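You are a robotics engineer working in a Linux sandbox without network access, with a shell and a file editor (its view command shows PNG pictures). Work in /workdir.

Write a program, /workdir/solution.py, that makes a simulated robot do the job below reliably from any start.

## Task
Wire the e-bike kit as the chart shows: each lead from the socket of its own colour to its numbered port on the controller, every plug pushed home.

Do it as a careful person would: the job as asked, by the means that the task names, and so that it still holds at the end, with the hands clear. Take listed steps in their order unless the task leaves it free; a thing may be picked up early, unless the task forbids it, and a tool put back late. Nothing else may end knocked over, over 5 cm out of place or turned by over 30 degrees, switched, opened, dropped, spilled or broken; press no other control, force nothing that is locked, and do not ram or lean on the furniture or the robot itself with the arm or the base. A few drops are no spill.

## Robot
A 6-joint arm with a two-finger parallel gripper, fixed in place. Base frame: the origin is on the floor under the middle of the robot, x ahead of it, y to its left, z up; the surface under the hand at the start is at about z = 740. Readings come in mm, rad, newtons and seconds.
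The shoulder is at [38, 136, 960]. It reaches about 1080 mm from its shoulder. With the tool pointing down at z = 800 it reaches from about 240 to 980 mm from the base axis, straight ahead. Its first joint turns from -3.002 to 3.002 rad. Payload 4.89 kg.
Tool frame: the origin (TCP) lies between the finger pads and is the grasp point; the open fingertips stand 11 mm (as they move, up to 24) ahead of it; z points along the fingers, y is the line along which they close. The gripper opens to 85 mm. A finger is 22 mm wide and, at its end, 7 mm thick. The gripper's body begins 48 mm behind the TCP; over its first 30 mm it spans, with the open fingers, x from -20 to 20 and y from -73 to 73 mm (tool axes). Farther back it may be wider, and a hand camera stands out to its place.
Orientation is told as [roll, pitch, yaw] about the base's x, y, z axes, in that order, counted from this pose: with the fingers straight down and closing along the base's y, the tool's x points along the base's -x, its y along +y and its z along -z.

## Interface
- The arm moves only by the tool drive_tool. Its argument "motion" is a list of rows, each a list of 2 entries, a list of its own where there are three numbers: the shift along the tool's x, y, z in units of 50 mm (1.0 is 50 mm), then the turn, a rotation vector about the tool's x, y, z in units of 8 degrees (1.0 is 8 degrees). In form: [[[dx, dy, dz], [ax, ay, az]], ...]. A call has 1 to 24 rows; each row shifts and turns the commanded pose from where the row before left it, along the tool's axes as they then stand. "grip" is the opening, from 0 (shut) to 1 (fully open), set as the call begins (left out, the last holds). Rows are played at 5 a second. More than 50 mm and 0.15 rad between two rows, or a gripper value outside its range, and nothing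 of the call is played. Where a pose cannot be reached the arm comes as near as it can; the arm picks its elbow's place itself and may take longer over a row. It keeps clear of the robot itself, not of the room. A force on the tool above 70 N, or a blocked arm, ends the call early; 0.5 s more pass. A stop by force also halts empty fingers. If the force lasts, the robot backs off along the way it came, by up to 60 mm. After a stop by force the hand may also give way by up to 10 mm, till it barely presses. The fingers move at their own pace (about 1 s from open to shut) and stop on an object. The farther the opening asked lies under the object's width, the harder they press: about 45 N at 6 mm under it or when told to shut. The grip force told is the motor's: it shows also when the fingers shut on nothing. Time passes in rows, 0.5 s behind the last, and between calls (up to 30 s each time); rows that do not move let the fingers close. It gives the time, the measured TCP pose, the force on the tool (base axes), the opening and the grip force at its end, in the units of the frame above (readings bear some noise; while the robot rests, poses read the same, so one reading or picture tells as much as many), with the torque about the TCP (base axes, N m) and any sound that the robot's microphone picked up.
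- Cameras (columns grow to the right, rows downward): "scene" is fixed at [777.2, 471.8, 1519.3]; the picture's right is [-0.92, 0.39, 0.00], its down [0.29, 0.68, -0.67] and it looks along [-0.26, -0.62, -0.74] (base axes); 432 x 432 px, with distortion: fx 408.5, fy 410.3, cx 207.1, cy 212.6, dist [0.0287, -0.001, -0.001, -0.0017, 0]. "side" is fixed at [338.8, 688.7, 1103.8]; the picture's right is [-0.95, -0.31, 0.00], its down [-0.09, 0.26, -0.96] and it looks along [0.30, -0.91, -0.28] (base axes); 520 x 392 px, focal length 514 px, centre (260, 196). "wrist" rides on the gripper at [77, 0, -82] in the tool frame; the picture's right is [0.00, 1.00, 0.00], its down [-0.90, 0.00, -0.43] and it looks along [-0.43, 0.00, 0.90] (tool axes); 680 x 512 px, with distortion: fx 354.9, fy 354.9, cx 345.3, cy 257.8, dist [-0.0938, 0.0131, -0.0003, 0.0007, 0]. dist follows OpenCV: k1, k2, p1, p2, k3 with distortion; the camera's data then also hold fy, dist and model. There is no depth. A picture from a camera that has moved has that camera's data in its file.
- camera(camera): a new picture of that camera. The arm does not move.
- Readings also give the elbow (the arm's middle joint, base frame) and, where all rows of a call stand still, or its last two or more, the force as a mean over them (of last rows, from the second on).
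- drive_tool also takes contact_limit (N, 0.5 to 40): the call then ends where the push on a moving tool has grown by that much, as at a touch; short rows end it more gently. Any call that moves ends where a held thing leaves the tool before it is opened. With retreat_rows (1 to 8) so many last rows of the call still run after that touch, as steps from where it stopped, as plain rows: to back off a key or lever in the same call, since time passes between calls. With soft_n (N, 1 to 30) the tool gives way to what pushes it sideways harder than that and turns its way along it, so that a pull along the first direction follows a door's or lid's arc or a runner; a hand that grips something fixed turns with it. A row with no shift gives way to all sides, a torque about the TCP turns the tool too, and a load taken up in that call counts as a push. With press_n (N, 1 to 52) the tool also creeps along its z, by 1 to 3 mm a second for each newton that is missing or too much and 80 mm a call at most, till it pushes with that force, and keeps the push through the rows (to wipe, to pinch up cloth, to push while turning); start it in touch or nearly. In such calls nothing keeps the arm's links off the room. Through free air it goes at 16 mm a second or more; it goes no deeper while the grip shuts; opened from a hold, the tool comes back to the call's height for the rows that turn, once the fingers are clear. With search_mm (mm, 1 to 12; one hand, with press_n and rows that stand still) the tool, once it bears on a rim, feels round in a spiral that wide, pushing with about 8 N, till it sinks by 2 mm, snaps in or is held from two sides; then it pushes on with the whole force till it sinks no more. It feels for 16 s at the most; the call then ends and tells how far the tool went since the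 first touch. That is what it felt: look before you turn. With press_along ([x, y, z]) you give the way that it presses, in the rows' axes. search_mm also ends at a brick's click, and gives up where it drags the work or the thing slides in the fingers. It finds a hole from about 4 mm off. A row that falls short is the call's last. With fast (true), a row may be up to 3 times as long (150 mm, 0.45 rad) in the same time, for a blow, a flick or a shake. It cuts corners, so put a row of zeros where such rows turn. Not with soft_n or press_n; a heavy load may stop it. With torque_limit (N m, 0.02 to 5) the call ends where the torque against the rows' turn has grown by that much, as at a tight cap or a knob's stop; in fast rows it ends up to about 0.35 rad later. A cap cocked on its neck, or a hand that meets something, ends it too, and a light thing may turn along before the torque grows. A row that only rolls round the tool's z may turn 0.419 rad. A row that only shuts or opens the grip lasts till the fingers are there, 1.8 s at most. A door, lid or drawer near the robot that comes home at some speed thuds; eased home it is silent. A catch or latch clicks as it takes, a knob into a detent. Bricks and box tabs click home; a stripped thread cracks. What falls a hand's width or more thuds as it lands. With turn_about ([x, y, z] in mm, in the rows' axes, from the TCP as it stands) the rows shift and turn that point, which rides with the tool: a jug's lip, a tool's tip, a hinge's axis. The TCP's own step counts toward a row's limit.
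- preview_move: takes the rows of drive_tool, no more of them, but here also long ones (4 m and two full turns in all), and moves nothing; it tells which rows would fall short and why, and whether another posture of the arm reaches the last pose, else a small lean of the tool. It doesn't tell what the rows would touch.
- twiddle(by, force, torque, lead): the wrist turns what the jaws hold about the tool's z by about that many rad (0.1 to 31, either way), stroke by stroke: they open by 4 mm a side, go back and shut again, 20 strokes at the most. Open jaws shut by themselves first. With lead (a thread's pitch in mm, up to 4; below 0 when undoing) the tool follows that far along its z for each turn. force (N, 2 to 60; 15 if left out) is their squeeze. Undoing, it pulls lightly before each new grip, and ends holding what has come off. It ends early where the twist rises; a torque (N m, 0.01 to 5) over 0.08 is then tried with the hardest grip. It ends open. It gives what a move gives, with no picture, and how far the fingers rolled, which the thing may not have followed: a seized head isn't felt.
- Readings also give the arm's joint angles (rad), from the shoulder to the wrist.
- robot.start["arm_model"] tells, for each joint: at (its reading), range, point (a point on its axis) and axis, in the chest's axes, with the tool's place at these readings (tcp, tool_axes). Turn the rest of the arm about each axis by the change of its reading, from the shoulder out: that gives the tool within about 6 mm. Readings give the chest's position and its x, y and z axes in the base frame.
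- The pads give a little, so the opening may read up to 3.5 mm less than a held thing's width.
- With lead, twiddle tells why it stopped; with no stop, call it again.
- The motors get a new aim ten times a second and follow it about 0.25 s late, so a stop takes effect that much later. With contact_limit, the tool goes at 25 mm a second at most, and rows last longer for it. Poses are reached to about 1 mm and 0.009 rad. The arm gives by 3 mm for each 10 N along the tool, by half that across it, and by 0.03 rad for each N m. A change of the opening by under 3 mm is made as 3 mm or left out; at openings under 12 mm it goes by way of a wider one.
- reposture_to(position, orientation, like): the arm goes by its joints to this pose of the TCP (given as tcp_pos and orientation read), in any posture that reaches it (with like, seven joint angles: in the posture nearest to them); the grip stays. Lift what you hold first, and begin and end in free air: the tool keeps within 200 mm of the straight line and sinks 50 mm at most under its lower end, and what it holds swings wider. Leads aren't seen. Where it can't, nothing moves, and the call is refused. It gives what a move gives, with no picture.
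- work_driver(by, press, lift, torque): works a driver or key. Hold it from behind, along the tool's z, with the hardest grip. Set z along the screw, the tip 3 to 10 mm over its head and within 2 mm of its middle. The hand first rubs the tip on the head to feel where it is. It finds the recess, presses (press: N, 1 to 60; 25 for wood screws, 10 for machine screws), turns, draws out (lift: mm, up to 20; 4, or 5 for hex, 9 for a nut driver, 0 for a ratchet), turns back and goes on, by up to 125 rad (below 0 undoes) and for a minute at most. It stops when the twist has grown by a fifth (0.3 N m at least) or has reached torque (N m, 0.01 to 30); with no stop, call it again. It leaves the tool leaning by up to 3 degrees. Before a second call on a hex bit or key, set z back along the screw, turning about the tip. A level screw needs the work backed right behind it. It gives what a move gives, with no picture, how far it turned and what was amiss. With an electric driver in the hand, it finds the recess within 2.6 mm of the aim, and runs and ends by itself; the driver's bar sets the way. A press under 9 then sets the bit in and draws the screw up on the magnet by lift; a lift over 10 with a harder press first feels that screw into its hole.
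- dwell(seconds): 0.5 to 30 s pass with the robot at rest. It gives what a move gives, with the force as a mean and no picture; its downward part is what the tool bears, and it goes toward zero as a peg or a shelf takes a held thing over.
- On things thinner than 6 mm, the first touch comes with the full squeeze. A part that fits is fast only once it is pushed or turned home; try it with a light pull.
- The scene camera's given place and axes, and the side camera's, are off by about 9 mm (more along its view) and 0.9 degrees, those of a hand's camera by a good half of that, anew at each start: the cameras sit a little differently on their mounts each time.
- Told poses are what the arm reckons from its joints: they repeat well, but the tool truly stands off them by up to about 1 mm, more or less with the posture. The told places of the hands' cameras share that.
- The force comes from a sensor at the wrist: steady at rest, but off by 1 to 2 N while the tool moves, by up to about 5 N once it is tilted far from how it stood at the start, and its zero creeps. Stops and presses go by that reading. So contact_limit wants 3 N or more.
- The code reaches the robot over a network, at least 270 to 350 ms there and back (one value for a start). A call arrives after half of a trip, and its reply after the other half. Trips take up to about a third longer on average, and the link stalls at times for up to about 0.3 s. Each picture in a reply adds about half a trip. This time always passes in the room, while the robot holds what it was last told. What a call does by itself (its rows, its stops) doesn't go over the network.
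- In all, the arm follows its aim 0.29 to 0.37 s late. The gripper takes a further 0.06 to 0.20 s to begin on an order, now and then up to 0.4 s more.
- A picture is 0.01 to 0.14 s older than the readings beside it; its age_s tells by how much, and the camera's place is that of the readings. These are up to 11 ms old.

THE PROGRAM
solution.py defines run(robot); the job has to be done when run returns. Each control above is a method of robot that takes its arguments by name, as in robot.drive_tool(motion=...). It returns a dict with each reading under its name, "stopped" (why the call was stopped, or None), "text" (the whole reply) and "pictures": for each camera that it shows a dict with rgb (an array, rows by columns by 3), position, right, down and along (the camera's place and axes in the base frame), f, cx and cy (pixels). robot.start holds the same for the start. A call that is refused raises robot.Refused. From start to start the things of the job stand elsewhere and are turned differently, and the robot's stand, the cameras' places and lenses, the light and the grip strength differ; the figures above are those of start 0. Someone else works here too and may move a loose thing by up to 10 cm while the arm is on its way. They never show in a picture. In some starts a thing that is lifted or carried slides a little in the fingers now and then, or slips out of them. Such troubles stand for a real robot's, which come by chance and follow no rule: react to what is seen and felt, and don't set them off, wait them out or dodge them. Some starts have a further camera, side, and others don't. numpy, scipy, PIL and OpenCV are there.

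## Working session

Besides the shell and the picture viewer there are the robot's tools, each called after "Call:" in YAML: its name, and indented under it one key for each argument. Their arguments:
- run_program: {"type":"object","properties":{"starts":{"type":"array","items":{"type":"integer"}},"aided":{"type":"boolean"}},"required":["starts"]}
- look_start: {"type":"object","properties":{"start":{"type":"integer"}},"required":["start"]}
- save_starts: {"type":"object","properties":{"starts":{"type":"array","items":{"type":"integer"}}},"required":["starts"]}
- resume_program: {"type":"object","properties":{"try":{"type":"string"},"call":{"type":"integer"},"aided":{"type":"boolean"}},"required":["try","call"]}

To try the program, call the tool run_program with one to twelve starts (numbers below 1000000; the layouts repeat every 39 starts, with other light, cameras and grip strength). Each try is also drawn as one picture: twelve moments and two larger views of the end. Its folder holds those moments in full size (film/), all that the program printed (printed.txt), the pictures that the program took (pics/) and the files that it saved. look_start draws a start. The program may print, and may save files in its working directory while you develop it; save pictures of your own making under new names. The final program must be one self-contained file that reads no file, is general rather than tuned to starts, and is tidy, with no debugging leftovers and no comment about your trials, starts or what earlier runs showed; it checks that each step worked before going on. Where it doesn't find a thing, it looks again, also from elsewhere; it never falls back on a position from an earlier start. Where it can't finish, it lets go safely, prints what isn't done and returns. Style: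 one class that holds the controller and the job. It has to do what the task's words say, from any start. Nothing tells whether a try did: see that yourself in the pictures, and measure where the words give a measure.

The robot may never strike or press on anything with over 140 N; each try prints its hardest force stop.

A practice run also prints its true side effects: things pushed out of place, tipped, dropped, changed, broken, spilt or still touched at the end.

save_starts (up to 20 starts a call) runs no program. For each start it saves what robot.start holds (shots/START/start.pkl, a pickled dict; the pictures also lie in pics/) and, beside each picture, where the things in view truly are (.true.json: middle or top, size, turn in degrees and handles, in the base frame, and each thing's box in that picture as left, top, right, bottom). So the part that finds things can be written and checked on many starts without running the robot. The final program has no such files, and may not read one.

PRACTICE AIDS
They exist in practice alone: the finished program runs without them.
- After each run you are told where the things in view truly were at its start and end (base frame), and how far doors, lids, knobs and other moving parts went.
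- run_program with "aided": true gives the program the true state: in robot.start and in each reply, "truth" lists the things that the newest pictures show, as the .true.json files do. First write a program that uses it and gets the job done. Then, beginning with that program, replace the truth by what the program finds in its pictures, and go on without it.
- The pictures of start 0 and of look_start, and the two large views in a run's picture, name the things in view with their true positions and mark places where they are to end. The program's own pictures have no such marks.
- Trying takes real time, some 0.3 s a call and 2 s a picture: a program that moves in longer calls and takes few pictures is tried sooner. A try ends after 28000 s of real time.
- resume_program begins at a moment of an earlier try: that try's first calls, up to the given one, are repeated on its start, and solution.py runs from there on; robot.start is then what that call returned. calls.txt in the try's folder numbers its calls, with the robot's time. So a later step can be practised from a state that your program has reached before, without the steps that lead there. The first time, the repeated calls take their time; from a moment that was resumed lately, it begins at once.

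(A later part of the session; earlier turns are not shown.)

View /workdir/dev/m.png

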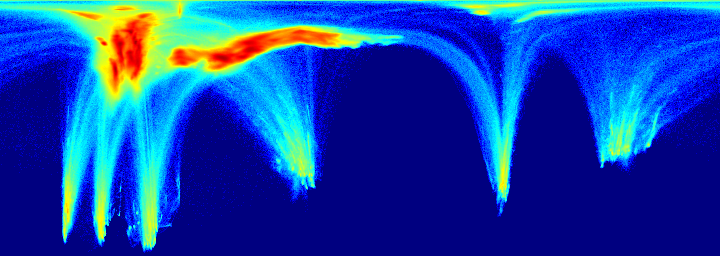

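```bash
cd /workdir && ls -la . dev src && cat src/a_geo.py && cat dev/base.py
```

```text
.:
total 44
drwxr-xr-x  8 agent agent  4096 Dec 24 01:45 .
drwxr-xr-x 22 root  root   4096 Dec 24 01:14 ..
drwxr-xr-x  2 agent agent  4096 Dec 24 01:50 dev
drwxr-xr-x  2 agent agent  4096 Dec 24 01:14 pics
drwxr-xr-x 20 agent agent  4096 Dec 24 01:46 runs
drwxr-xr-x 41 agent agent  4096 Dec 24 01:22 shots
-rw-r--r--  1 agent agent 11154 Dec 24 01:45 solution.py
drwxr-xr-x  2 agent agent  4096 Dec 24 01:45 src
drwxr-xr-x  3 agent agent  4096 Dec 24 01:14 start0

dev:
total 5184
drwxr-xr-x 2 agent agent    4096 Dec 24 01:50 .
drwxr-xr-x 8 agent agent    4096 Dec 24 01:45 ..
-rw-r--r-- 1 agent agent    2353 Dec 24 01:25 ba0.py
-rw-r--r-- 1 agent agent    2499 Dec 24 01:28 base.py
-rw-r--r-- 1 agent agent    1153 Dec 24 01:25 cam.py
-rw-r--r-- 1 agent agent    1624 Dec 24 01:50 col.py
-rw-r--r-- 1 agent agent     469 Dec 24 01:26 g.py
-rw-r--r-- 1 agent agent  135670 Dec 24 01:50 m.png
-rw-r--r-- 1 agent agent     679 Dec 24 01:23 m.py
-rw-r--r-- 1 agent agent 3349100 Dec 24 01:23 m0.png
-rw-r--r-- 1 agent agent 1756879 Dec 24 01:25 m1.png
-rw-r--r-- 1 agent agent     575 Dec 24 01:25 mont.py
-rw-r--r-- 1 agent agent    2574 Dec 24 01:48 o.py
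-rw-r--r-- 1 agent agent    4734 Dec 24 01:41 rod.py
-rw-r--r-- 1 agent agent     819 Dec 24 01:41 rod1.py
-rw-r--r-- 1 agent agent    1250 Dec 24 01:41 rod2.py
-rw-r--r-- 1 agent agent     499 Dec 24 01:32 st.py

src:
total 16
drwxr-xr-x 2 agent agent 4096 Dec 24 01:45 .
drwxr-xr-x 8 agent agent 4096 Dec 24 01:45 ..
-rw-r--r-- 1 agent agent 6873 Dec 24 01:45 a_geo.py
import itertools
from types import SimpleNamespace

import cv2
import numpy as np
from scipy import ndimage
from scipy.optimize import least_squares
from scipy.spatial.transform import Rotation

# The kit, in mm. Its frame lies on the table under the middle port: x towards the sockets, z up.
PORTS = np.array([[0.0, 96.0 - 32.0 * i, 46.0] for i in range(7)])
SOCKETS = np.array([[105.0, 156.0 - 52.0 * i, 34.0] for i in range(7)])
HOLES = np.vstack([PORTS, SOCKETS])
UP = np.array([0.0, 0.0, 1.0])
HAND_DOWN = np.diag([-1.0, 1.0, -1.0])


# ---------------------------------------------------------------- geometry

def turn(axis, degrees):
    return Rotation.from_euler(axis, degrees, degrees=True).as_matrix()


def unit(v):
    return v / np.maximum(np.linalg.norm(v, axis=-1, keepdims=True), 1e-9)


def wrap(degrees):
    return (degrees + 180.0) % 360.0 - 180.0


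def direction(heading, pitch=0.0):
    """Unit vector of a heading about z and a pitch below the level, in degrees."""
    h, p = np.radians(heading), np.radians(pitch)
    return np.array([np.cos(h) * np.cos(p), np.sin(h) * np.cos(p), -np.sin(p)])


def hand_axes(heading, tilt):
    """Tool axes with the camera's side towards `heading` and the fingers swung that way by `tilt`."""
    return turn("z", heading + 180.0) @ turn("y", tilt) @ HAND_DOWN


def placed(frame, points):
    """Points of a frame (x, y, z, yaw) in the axes that the frame is given in."""
    return np.asarray(points, float) @ turn("z", frame[3]).T + frame[:3]


def level_grid(low, high, z, step=1.0):
    x, y = np.meshgrid(np.arange(low[0], high[0], step), np.arange(low[1], high[1], step), indexing="ij")
    return np.stack([x, y, np.full_like(x, z)], axis=-1)


# ---------------------------------------------------------------- pictures

def make_view(picture, mount, frame=np.zeros(4)):
    """A picture with its camera, corrected by `mount` (shift, turn) and expressed in `frame`."""
    u, _, vt = np.linalg.svd(np.array([picture["right"], picture["down"], picture["along"]]).T)
    axes, back = u @ vt, turn("z", -frame[3])
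    return SimpleNamespace(
        rgb=picture["rgb"],
        eye=back @ (np.array(picture["position"]) + axes @ mount[:3] - frame[:3]),
        axes=back @ axes @ Rotation.from_rotvec(mount[3:]).as_matrix(),
        focal=np.array([picture["f"], picture.get("fy", picture["f"])]),
        centre=np.array([picture["cx"], picture["cy"]]),
        dist=np.array(picture.get("dist", np.zeros(5)), float))


def project(view, points):
    q = (points - view.eye) @ view.axes
    depth = np.maximum(q[..., 2], 1.0)
    x, y = np.clip(q[..., 0] / depth, -3, 3), np.clip(q[..., 1] / depth, -3, 3)
    k1, k2, p1, p2, k3 = view.dist
    r2 = np.minimum(x * x + y * y, 2.5)
    gain = 1 + r2 * (k1 + r2 * (k2 + r2 * k3))
    u = x * gain + 2 * p1 * x * y + p2 * (r2 + 2 * x * x)
    v = y * gain + 2 * p2 * x * y + p1 * (r2 + 2 * y * y)
    return np.stack([u, v], axis=-1) * view.focal + view.centre


def sample(view, image, points):
    """The image's values where a 2-D array of points shows in the view; zero outside of it."""
    return cv2.remap(np.asarray(image, np.float32), project(view, points).astype(np.float32), None, cv2.INTER_LINEAR)


def peaks(score, floor, size):
    cells = np.argwhere((score == ndimage.maximum_filter(score, size)) & (score > floor))
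    return cells[np.argsort(-score[tuple(cells.T)])]


# ---------------------------------------------------------------- the board

def dark_spots(view, grid, dark, light):
    """How much darker than all around it a ring of radii `dark` is, at each point of a 1 mm grid."""
    level = np.log(sample(view, view.rgb.max(axis=2), grid) + 8.0)
    x, y = np.mgrid[-15:16, -15:16]
    radius, sector = np.hypot(x, y), (np.degrees(np.arctan2(y, x)) % 360) // 60

    def mean(mask):
        return cv2.filter2D(level, -1, (mask / mask.sum()).astype(np.float32))

    around = [mean((radius >= light[0]) & (radius <= light[1]) & (sector == k)) for k in range(6)]
    return np.clip(np.min(around, axis=0) - mean((radius >= dark[0]) & (radius <= dark[1])), 0, 0.6)


def find_board(view, low, high, table_z, yaws):
    """The frame (x, y, z, yaw) at which the pattern of holes fits the picture best, or None."""
    ports = dark_spots(view, level_grid(low, high, table_z + PORTS[0, 2]), (4.5, 8), (10.5, 13))
    sockets = dark_spots(view, level_grid(low, high, table_z + SOCKETS[0, 2]), (0, 2.5), (6, 10))
    seeds = peaks(ports, 0.25, 15)[:150]
    maps = np.array([ndimage.maximum_filter(m, 5) + 0.2 * m for m in (ports, sockets)])
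    best, best_score = None, 3.5
    for yaw, port in itertools.product(yaws, PORTS if len(seeds) else []):
        offsets = (HOLES - port) @ turn("z", yaw).T
        cells = np.clip(np.round(seeds[:, None] + offsets[:, :2]).astype(int), 0, np.array(ports.shape) - 1)
        scores = maps[np.arange(14) // 7, cells[..., 0], cells[..., 1]].sum(axis=1)
        if scores.max() > best_score:
            best_score = scores.max()
            best = np.r_[low + seeds[scores.argmax()] + offsets[3, :2], table_z, yaw]
    return best


def centre_hole(view, hole, is_port):
    """The middle of the round mark near `hole`, on that hole's level, or None if it doesn't show whole."""
    radius = 9.0 if is_port else 3.4
    angles = np.linspace(0, 2 * np.pi, 36, endpoint=False)
    spokes = np.stack([np.cos(angles), np.sin(angles), 0 * angles], axis=1)
    level = np.log(view.rgb.max(axis=2) + 20.0)
    hole = np.array(hole, float)
    for reach in (3.3, 2.5, 1.8):
        radii = np.arange(radius - reach, radius + reach, 0.05)
        profile = sample(view, level, hole + spokes[:, None] * radii[:, None])
        slope = ndimage.gaussian_filter1d(profile, 10, axis=1, order=1, mode="nearest")
        edge = radii[slope.argmax(axis=1)]
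        design, weight = np.c_[spokes[:, :2], np.ones(36)], np.ones(36)
        for _ in range(6):
            circle = np.linalg.lstsq(design * weight[:, None], edge * weight, rcond=None)[0]
            miss = np.abs(design @ circle - edge)
            weight = 1 / np.hypot(1, miss / 0.3)
        hole[:2] += circle[:2]
    whole = (miss < 0.4).mean() > 0.75 and abs(circle[2] - radius) < 0.8 and np.hypot(*circle[:2]) < 0.4
    return hole if whole and np.median(slope.max(axis=1)) > 0.004 else None


def calibrate(sightings, frame):
    """The hand camera's mounting error and the board's frame from (picture, hole numbers, pixels) sightings."""
    def misses(x):
        pixels = [(project(make_view(picture, x[:6], x[6:]), HOLES[ids]) - seen).ravel()
                  for picture, ids, seen in sightings]
        return np.concatenate(pixels + [x[:3] / 12.0, x[3:6] / 0.02])

    fit = least_squares(misses, np.r_[np.zeros(6), frame], loss="soft_l1", f_scale=0.6, x_scale="jac")
    return fit.x[:6], fit.x[6:], np.sqrt(np.mean(fit.fun ** 2))
import numpy as np, cv2, json, pickle, time
from scipy.spatial.transform import Rotation as Rot
R0=np.diag([-1.,1,-1])
def rpy2R(o): return Rot.from_euler('xyz',o).as_matrix()@R0
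def R2rpy(R): return Rot.from_matrix(R@R0).as_euler('xyz')
def Rz(a): return Rot.from_euler('z',a,degrees=True).as_matrix()
def Ry(a): return Rot.from_euler('y',a,degrees=True).as_matrix()
def tool(yaw,tilt): return Rz(yaw)@Ry(tilt)@R0
class B:
    def __init__(s,robot):
        s.r=robot; s.take(robot.start); s.cp,s.cR=s.p.copy(),s.R.copy(); s.log=[]
    def take(s,o):
        s.o=o
        if 'tcp_pos' in o: s.p=np.array(o['tcp_pos']); s.R=rpy2R(o['orientation'])
        return o
    def rows(s,p,R,step=45,ang=.13):
        p=np.array(p,float)
        rv=Rot.from_matrix(s.cR.T@R).as_rotvec()
        n=int(max(1,np.ceil(np.linalg.norm(p-s.cp)/step),np.ceil(np.linalg.norm(rv)/ang)))
        out=[];Rc=s.cR
        for i in range(n):
            out.append([(Rc.T@(p-s.cp)/n/50).tolist(),(np.degrees(rv/n)/8).tolist()])
            Rc=Rc@Rot.from_rotvec(rv/n).as_matrix()
        s.cp,s.cR=p,R
        return out
    def go(s,p,R=None,step=45,ang=.13,still=0,**k):
        if R is None:R=s.cR
        rows=s.rows(p,R,step,ang)+[[[0,0,0],[0,0,0]]]*still
        for i in range(0,len(rows),24):
            t=time.time()
            o=s.take(s.r.drive_tool(motion=rows[i:i+24],**k))
            print('go',np.round(p,1),'err',np.round(s.p-s.cp,1),np.round(Rot.from_matrix(s.R@s.cR.T).as_rotvec(),3),'t',o['time'],'F',o['wrist_force'],'op',o['opening'],o['finger_force'],o['stopped'],o.get('heard'),round(time.time()-t,1))
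            if o['stopped']:
                s.cp,s.cR=s.p.copy(),s.R.copy(); break
        return o
    def pic(s,c='wrist'):
        t=time.time()
        o=s.r.camera(camera=c); s.log.append(o); print('pic',c,len(s.log)-1,round(time.time()-t,1)); return o
    def save(s): pickle.dump(s.log,open('log.pkl','wb'))
def pick(b,c,phi,a,back=3,pics=False):
    d=np.array([np.cos(np.radians(phi)),np.sin(np.radians(phi)),0])
    R=tool(phi+180,a)
    g=np.array(c,float)-back*d
    corner=np.array([-11,0,23.5])
    p=np.array([g[0],g[1],740])-R@corner
    b.go(p+[0,0,60],R,grip=.3)
    b.go(p+[0,0,1.5],R,step=15)
    b.go(b.cp,R,grip=0,still=1)
    tip=np.array([c[0],c[1],745.5])+24*d
    t=b.R.T@(tip-b.p); print('tip in tool',t)
    b.go(b.cp+[0,0,100],R,step=20)
    return t
def tr(o,c): print([(t['name'],t['centre'],t.get('yaw'),t.get('tilt')) for t in o['truth'] if c in t['name']])
```

```bash
cd /workdir && cat solution.py | tail -120; cat dev/mont.py; ls runs; ls runs/008_start0 runs/008_start0/pics
```

```text
def centre_hole(view, hole, is_port):
    """The middle of the round mark near `hole`, on that hole's level, or None if it doesn't show whole."""
    radius = 9.0 if is_port else 3.4
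    angles = np.linspace(0, 2 * np.pi, 36, endpoint=False)
    spokes = np.stack([np.cos(angles), np.sin(angles), 0 * angles], axis=1)
    level = np.log(view.rgb.max(axis=2) + 20.0)
    hole = np.array(hole, float)
    for reach in (3.3, 2.5, 1.8):
        radii = np.arange(radius - reach, radius + reach, 0.05)
        profile = sample(view, level, hole + spokes[:, None] * radii[:, None])
        slope = ndimage.gaussian_filter1d(profile, 10, axis=1, order=1, mode="nearest")
        edge = radii[slope.argmax(axis=1)]
        design, weight = np.c_[spokes[:, :2], np.ones(36)], np.ones(36)
        for _ in range(6):
            circle = np.linalg.lstsq(design * weight[:, None], edge * weight, rcond=None)[0]
            miss = np.abs(design @ circle - edge)
            weight = 1 / np.hypot(1, miss / 0.3)
        hole[:2] += circle[:2]
    whole = (miss < 0.4).mean() > 0.75 and abs(circle[2] - radius) < 0.8 and np.hypot(*circle[:2]) < 0.4
    return hole if whole and np.median(slope.max(axis=1)) > 0.004 else None


def calibrate(sightings, frame):
    """The hand camera's mounting error and the board's frame from (picture, hole numbers, pixels) sightings."""
    def misses(x):
        pixels = [(project(make_view(picture, x[:6], x[6:]), HOLES[ids]) - seen).ravel()
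                  for picture, ids, seen in sightings]
        return np.concatenate(pixels + [x[:3] / 12.0, x[3:6] / 0.02])

    fit = least_squares(misses, np.r_[np.zeros(6), frame], loss="soft_l1", f_scale=0.6, x_scale="jac")
    return fit.x[:6], fit.x[6:], np.sqrt(np.mean(fit.fun ** 2))
import numpy as np, cv2, json, pickle, time
from scipy.spatial.transform import Rotation as Rot
R0=np.diag([-1.,1,-1])
def rpy2R(o): return Rot.from_euler('xyz',o).as_matrix()@R0
def R2rpy(R): return Rot.from_matrix(R@R0).as_euler('xyz')
def Rz(a): return Rot.from_euler('z',a,degrees=True).as_matrix()
def Ry(a): return Rot.from_euler('y',a,degrees=True).as_matrix()
def tool(yaw,tilt): return Rz(yaw)@Ry(tilt)@R0
class B:
    def __init__(s,robot):
        s.r=robot; s.take(robot.start); s.cp,s.cR=s.p.copy(),s.R.copy(); s.log=[]
    def take(s,o):
        s.o=o
        if 'tcp_pos' in o: s.p=np.array(o['tcp_pos']); s.R=rpy2R(o['orientation'])
        return o
    def rows(s,p,R,step=45,ang=.13):
        p=np.array(p,float)
        rv=Rot.from_matrix(s.cR.T@R).as_rotvec()
        n=int(max(1,np.ceil(np.linalg.norm(p-s.cp)/step),np.ceil(np.linalg.norm(rv)/ang)))
        out=[];Rc=s.cR
        for i in range(n):
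            out.append([(Rc.T@(p-s.cp)/n/50).tolist(),(np.degrees(rv/n)/8).tolist()])
            Rc=Rc@Rot.from_rotvec(rv/n).as_matrix()
        s.cp,s.cR=p,R
        return out
    def go(s,p,R=None,step=45,ang=.13,still=0,**k):
        if R is None:R=s.cR
        rows=s.rows(p,R,step,ang)+[[[0,0,0],[0,0,0]]]*still
        for i in range(0,len(rows),24):
            t=time.time()
            o=s.take(s.r.drive_tool(motion=rows[i:i+24],**k))
            print('go',np.round(p,1),'err',np.round(s.p-s.cp,1),np.round(Rot.from_matrix(s.R@s.cR.T).as_rotvec(),3),'t',o['time'],'F',o['wrist_force'],'op',o['opening'],o['finger_force'],o['stopped'],o.get('heard'),round(time.time()-t,1))
            if o['stopped']:
                s.cp,s.cR=s.p.copy(),s.R.copy(); break
        return o
    def pic(s,c='wrist'):
        t=time.time()
        o=s.r.camera(camera=c); s.log.append(o); print('pic',c,len(s.log)-1,round(time.time()-t,1)); return o
    def save(s): pickle.dump(s.log,open('log.pkl','wb'))
def pick(b,c,phi,a,back=3,pics=False):
    d=np.array([np.cos(np.radians(phi)),np.sin(np.radians(phi)),0])
    R=tool(phi+180,a)
    g=np.array(c,float)-back*d
    corner=np.array([-11,0,23.5])
    p=np.array([g[0],g[1],740])-R@corner
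    b.go(p+[0,0,60],R,grip=.3)
    b.go(p+[0,0,1.5],R,step=15)
    b.go(b.cp,R,grip=0,still=1)
    tip=np.array([c[0],c[1],745.5])+24*d
    t=b.R.T@(tip-b.p); print('tip in tool',t)
    b.go(b.cp+[0,0,100],R,step=20)
    return t
def tr(o,c): print([(t['name'],t['centre'],t.get('yaw'),t.get('tilt')) for t in o['truth'] if c in t['name']])
import io,contextlib
def q(f,*a,**k):
    with contextlib.redirect_stdout(io.StringIO()): return f(*a,**k)
def run(robot):
    np.set_printoptions(precision=3,suppress=True,linewidth=200)
    b=B(robot)
    def look(target,dist,h,tilt,grip=1):
        R=hand_axes(h,tilt); ray=R@turn('y',-25.5+8)@UP
        p=np.array(target)-dist*ray-R@[77,0,-82]
        q(b.go,p,R,grip=grip,still=1)
        if np.linalg.norm(b.p-b.cp)>4: print('short',p,b.p); b.cp,b.cR=b.p.copy(),b.R.copy()
        return q(b.pic)['pictures']['wrist']
    mount=np.zeros(6)
    pic=look([680,-140,760],480,180,10)
    frame=find_board(make_view(pic,mount),np.array([350,-600]),np.array([1000,350]),740,np.arange(-40,41,1.))
    S=[]
    for dist,h,tilt in [(300,180,20),(190,180,0),(260,270,20),(260,90,20),(230,40,10)]:
        pic=look(placed(frame,[45,0,40]),dist,h,tilt); v=make_view(pic,mount)
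        f=find_board(v,frame[:2]-[60,220],frame[:2]+[160,220],frame[2],frame[3]+np.arange(-2,2.1,.5))
        if f is None: print('none'); continue
        H=[centre_hole(v,p,i<7) for i,p in enumerate(placed(f,HOLES))]
        ids=[i for i in range(14) if H[i] is not None]
        S.append((pic,ids,project(v,np.array([H[i] for i in ids]))))
        if len(S)>1: mount,frame,e=calibrate(S,frame)
    print([len(s[1]) for s in S],mount,frame,e)
    look(placed(frame,[220,0,40]),330,100,5)
    look(placed(frame,[70,-400,0]),400,110,15)
    look(placed(frame,[70,-330,0]),260,180,15)
    look(placed(frame,[350,-70,170]),300,180,-25)
    look(placed(frame,[220,0,40]),330,260,5)
    look(placed(frame,[100,330,0]),400,260,15)
    look(placed(frame,[230,300,0]),260,180,0)
    look(placed(frame,[30,280,0]),220,180,15)
    pickle.dump((mount,frame,[o['pictures']['wrist'] for o in b.log]),open('log.pkl','wb'))
import sys,cv2,numpy as np
out,c,sc=sys.argv[1],int(sys.argv[2]),float(sys.argv[3])
ims=[cv2.imread(f) for f in sys.argv[4:]]
H=max(i.shape[0] for i in ims);W=max(i.shape[1] for i in ims)
L=[]
for f,i in zip(sys.argv[4:],ims):
    z=np.zeros((H,W,3),np.uint8); z[:i.shape[0],:i.shape[1]]=i
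    z=cv2.resize(z,None,fx=sc,fy=sc,interpolation=cv2.INTER_AREA if sc<1 else cv2.INTER_CUBIC)
    cv2.putText(z,f.split('/')[-1][:-4],(4,14),0,.5,(0,255,255),1); L.append(z)
while len(L)%c: L.append(L[0]*0)
cv2.imwrite(out,np.vstack([np.hstack(L[i:i+c]) for i in range(0,len(L),c)]))
003_start0
004_start0
005_start0
006_start1
006_start13
006_start22
006_start5
006_start7
006_start9
007_start0
008_start0
008_start13
008_start20
008_start22
008_start35
008_start38
008_start7
008_start9
runs/008_start0:
calls.txt
film
film.png
log.pkl
pics
printed.txt
solution.py

runs/008_start0/pics:
000_scene.json
000_scene.png
000_side.json
000_side.png
000_wrist.json
000_wrist.png
002_wrist.json
002_wrist.png
005_wrist.json
005_wrist.png
007_wrist.json
007_wrist.png
010_wrist.json
010_wrist.png
014_wrist.json
014_wrist.png
016_wrist.json
016_wrist.png
019_wrist.json
019_wrist.png
022_wrist.json
022_wrist.png
024_wrist.json
024_wrist.png
027_wrist.json
027_wrist.png
029_wrist.json
029_wrist.png
032_wrist.json
032_wrist.png
034_wrist.json
034_wrist.png
037_wrist.json
037_wrist.png
```

View /workdir/start0/pics/000_scene.png

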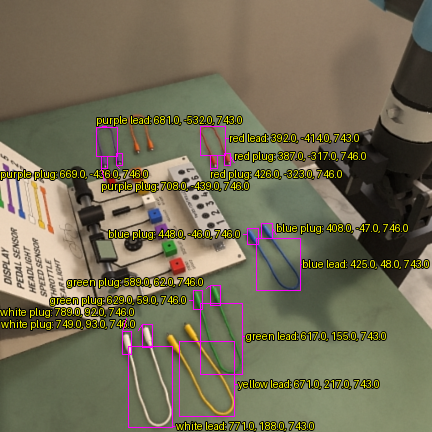

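```bash
cd /workdir && python3 dev/mont.py dev/m.png 3 0.75 runs/008_start0/pics/0{02,07,19,22,24,27,32,34,37}_wrist.png; cat dev/rod.py; cat dev/rod2.py
```

```text
import numpy as np, mujoco, cv2
from scipy.spatial.transform import Rotation as Rot, Slerp
R0=np.diag([-1.,1,-1])
def Rz(a): return Rot.from_euler('z',a,degrees=True).as_matrix()
def Ry(a): return Rot.from_euler('y',a,degrees=True).as_matrix()
def nodes(N=14,side=1):
    s=np.linspace(0,1,N+1)*(2*118+np.pi*20); P=[]
    for t in s:
        if t<118: P.append((-22-t,0))
        elif t<118+np.pi*20: a=(t-118)/20; P.append((-140-20*np.sin(a),20-20*np.cos(a)))
        else: P.append((-140+t-118-np.pi*20,40))
    P=np.array(P); return np.c_[P[:,0],side*P[:,1],0*s]/1000
def v(a): return ' '.join(f'{x:.6g}' for x in a)
def plug(mp,o): return f'<geom type="capsule" fromto="{v(o+[-.011,0,0])} {v(o+[.0105,0,0])}" size=".0055" mass="{mp}"/><geom type="capsule" fromto="{v(o+[.012,0,0])} {v(o+[.022,0,0])}" size=".002" mass="1e-4"/>'
class Sim:
    # plug frame: x = pin direction, z = camera side; side=+1: partner on the left
    def __init__(s,k=.003,mp=.006,side=1,mu=.7,N=14,board=True,extra='',kt=1,fl=0):
        def J(t,pos='0 0 0'):
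            t=t/np.linalg.norm(t); n=np.cross([0,0,1],t)
            return ''.join(f'<joint type="hinge" pos="{pos}" axis="{v(a)}" stiffness="{kk}" damping="{kk*.06}" armature="2e-7" frictionloss="{fl*k}" solimpfriction=".999 .9999 .001"/>' for a,kk in [([0,0,1],k),(n,k)]+([(t,k*kt)] if kt else []))
        P=nodes(N,side); x=''
        for i in range(N):
            x+=f'<body name="c{i}" pos="{v(P[i]-(P[i-1] if i else 0))}">{J(P[i+1]-P[i])}<geom type="capsule" fromto="0 0 0 {v(P[i+1]-P[i])}" size=".002" mass="{.006/N}"/>'
        x+=f'<body name="B" pos="{v(P[N]-P[N-1]+[.022,0,0])}">{J(np.array([1.,0,0]),"-.022 0 0")}{plug(mp,np.zeros(3))}</body>'+'</body>'*N
        B='<geom type="box" pos=".104 0 .006" size=".15 .19 .006"/><geom type="box" pos="-.004 0 .029" size=".032 .123 .017"/>'+''.join(f'<geom type="box" pos=".105 {.052*i} .023" size=".014 .014 .011"/>' for i in range(-3,4))
        s.m=mujoco.MjModel.from_xml_string(f'''<mujoco><option timestep=".001" integrator="implicitfast" viscosity=".01" cone="elliptic"/><default><geom friction="{mu}" solref=".005 1"/></default><worldbody><geom type="plane" size="2 2 .1"/>{B if board else ''}{extra}
<body name="mA" mocap="true"/><body name="mB" mocap="true"/><body name="A"><freejoint/>{plug(mp,np.zeros(3))}{x}</body></worldbody>
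<equality><weld body1="mA" body2="A" relpose="0 0 0 1 0 0 0" solref=".004 1" solimp=".99 .999 .001"/><weld body1="mB" body2="B" relpose="0 0 0 1 0 0 0" active="false" solref=".004 1" solimp=".99 .999 .001"/></equality></mujoco>''')
        s.d=mujoco.MjData(s.m); s.N=N; s.cur=[None,None]; s.off=[np.eye(3),np.eye(3)]
    def set(s,i,c):
        s.d.mocap_pos[i]=c[:3]/1000; s.d.mocap_quat[i]=Rot.from_matrix(Rz(c[3])@Ry(c[4])@s.off[i]).as_quat(scalar_first=True); s.cur[i]=c
    def place(s,c):
        s.set(0,np.array(c,float)); s.d.qpos[:3]=s.d.mocap_pos[0]; s.d.qpos[3:7]=s.d.mocap_quat[0]; mujoco.mj_step(s.m,s.d,200)
    def go(s,i,c,wait=0,sp=150):  # x y z heading pitch(down)
        c=np.array(c,float);c0=s.cur[i]; T=max(np.linalg.norm((c-c0)[:3])/sp,np.abs(c-c0)[3:].max()/60,.05); n=int(T*200)
        for j in range(1,n+1): s.set(i,c0+(c-c0)*j/n); mujoco.mj_step(s.m,s.d,5)
        if wait: mujoco.mj_step(s.m,s.d,int(wait*1000))
    def free(s):
        b=s.d.body('B'); d=b.xmat.reshape(3,3)[:,0]
        return np.r_[b.xpos*1000,np.degrees(np.arctan2(d[1],d[0])),np.degrees(np.arcsin(-d[2]))]
    def grab(s):
        c=s.free(); s.off[1]=(Rz(c[3])@Ry(c[4])).T@s.d.body('B').xmat.reshape(3,3); s.set(1,c); s.d.eq_active[1]=1; return c
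    def pts(s):
        a,b=s.d.body('A'),s.d.body('B'); da,db=a.xmat.reshape(3,3)[:,0],b.xmat.reshape(3,3)[:,0]
        return np.array([a.xpos+.024*da]+[s.d.body(f'c{i}').xpos for i in range(s.N)]+[b.xpos-.022*db,b.xpos+.024*db])*1000
def draw(Ps,txt=''):
    im=np.full((400,330,3),255,np.uint8); sc=.5
    T=lambda p:(int(165-p[1]*sc),int(110-p[0]*sc)); F=lambda p:(int(165-p[1]*sc),int(395-p[2]*sc))
    cv2.rectangle(im,T((-46,-190)),T((254,190)),(180,180,180)); cv2.rectangle(im,T((-36,-123)),T((28,123)),(120,120,120)); cv2.rectangle(im,F((0,-123,0)),F((0,123,46)),(120,120,120))
    for i in range(-3,4): cv2.circle(im,T((0,32*i)),2,(0,0,0)); cv2.circle(im,T((105,52*i)),2,(0,0,0))
    for P,c in zip(Ps,[(0,160,0),(255,0,0),(0,0,255),(0,200,220),(160,0,160),(0,120,255),(90,90,90)]):
        for f in (T,F):
            for i in range(len(P)-1): cv2.line(im,f(P[i]),f(P[i+1]),c,4 if i in(0,len(P)-2) else 1,16)
    cv2.putText(im,txt,(2,12),0,.42,(0,0,0)); im[-1]=im[:,-1]=0; return im
def sheet(L,c,f='dev/m.png'):
    while len(L)%c: L.append(L[0]*0)
    cv2.imwrite(f,np.vstack([np.hstack(L[i:i+c]) for i in range(0,len(L),c)]))
import sys,time; sys.path.insert(0,'dev')
from rod import *
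from multiprocessing import Pool
np.set_printoptions(precision=0,suppress=True,linewidth=200)
SY=[104,0,156,-104,52,-156,-52]
def job(a):
    kt,side,h1,tr=a; A=[];Bs={h:[] for h in (45,0,-45)};fs=[]
    for i in (0,1,2,3,6):
        py=96-32*i; u=np.array([np.cos(np.radians(tr)),np.sin(np.radians(tr))]); P=np.array([0,py])
        s=Sim(.009,.007,side,kt=kt,fl=.05); s.place([*(P+330*u),6,h1,0]); s.go(0,[*(P+330*u),330,h1,0],.5)
        s.go(0,[*(P+150*u),80,h1,0]); s.go(0,[0,py,85,h1,90]); s.go(0,[0,py,61,h1,90],.5); A.append(s.pts())
        c=s.grab(); fs.append(c-[0,py,0,0,0]); import copy; d0=copy.copy(s.d)
        if c[3]<-60: c[3]+=360
        for h in Bs:
            s.d=copy.copy(d0); s.cur[1]=c
            s.go(1,c+[0,0,100,0,0]); s.go(1,[40,(SY[i]+c[1])/2,190,h,0]); s.go(1,[105,SY[i],100,h,90]); s.go(1,[105,SY[i],49,h,90],1); Bs[h].append(s.pts())
    print(a,*fs)
    return [draw(A,str(a))]+[draw(Bs[h],f'h2={h}') for h in Bs]
jobs=[(kt,side,h1,tr) for side,h1,tr in [(1,-90,135),(1,-60,150),(-1,-90,135),(-1,-60,150)] for kt in (1,0)]
with Pool(2) as p: L=sum(p.map(job,jobs),[])
sheet([cv2.resize(i,None,fx=.75,fy=.75,interpolation=cv2.INTER_AREA) for i in L],8)
```

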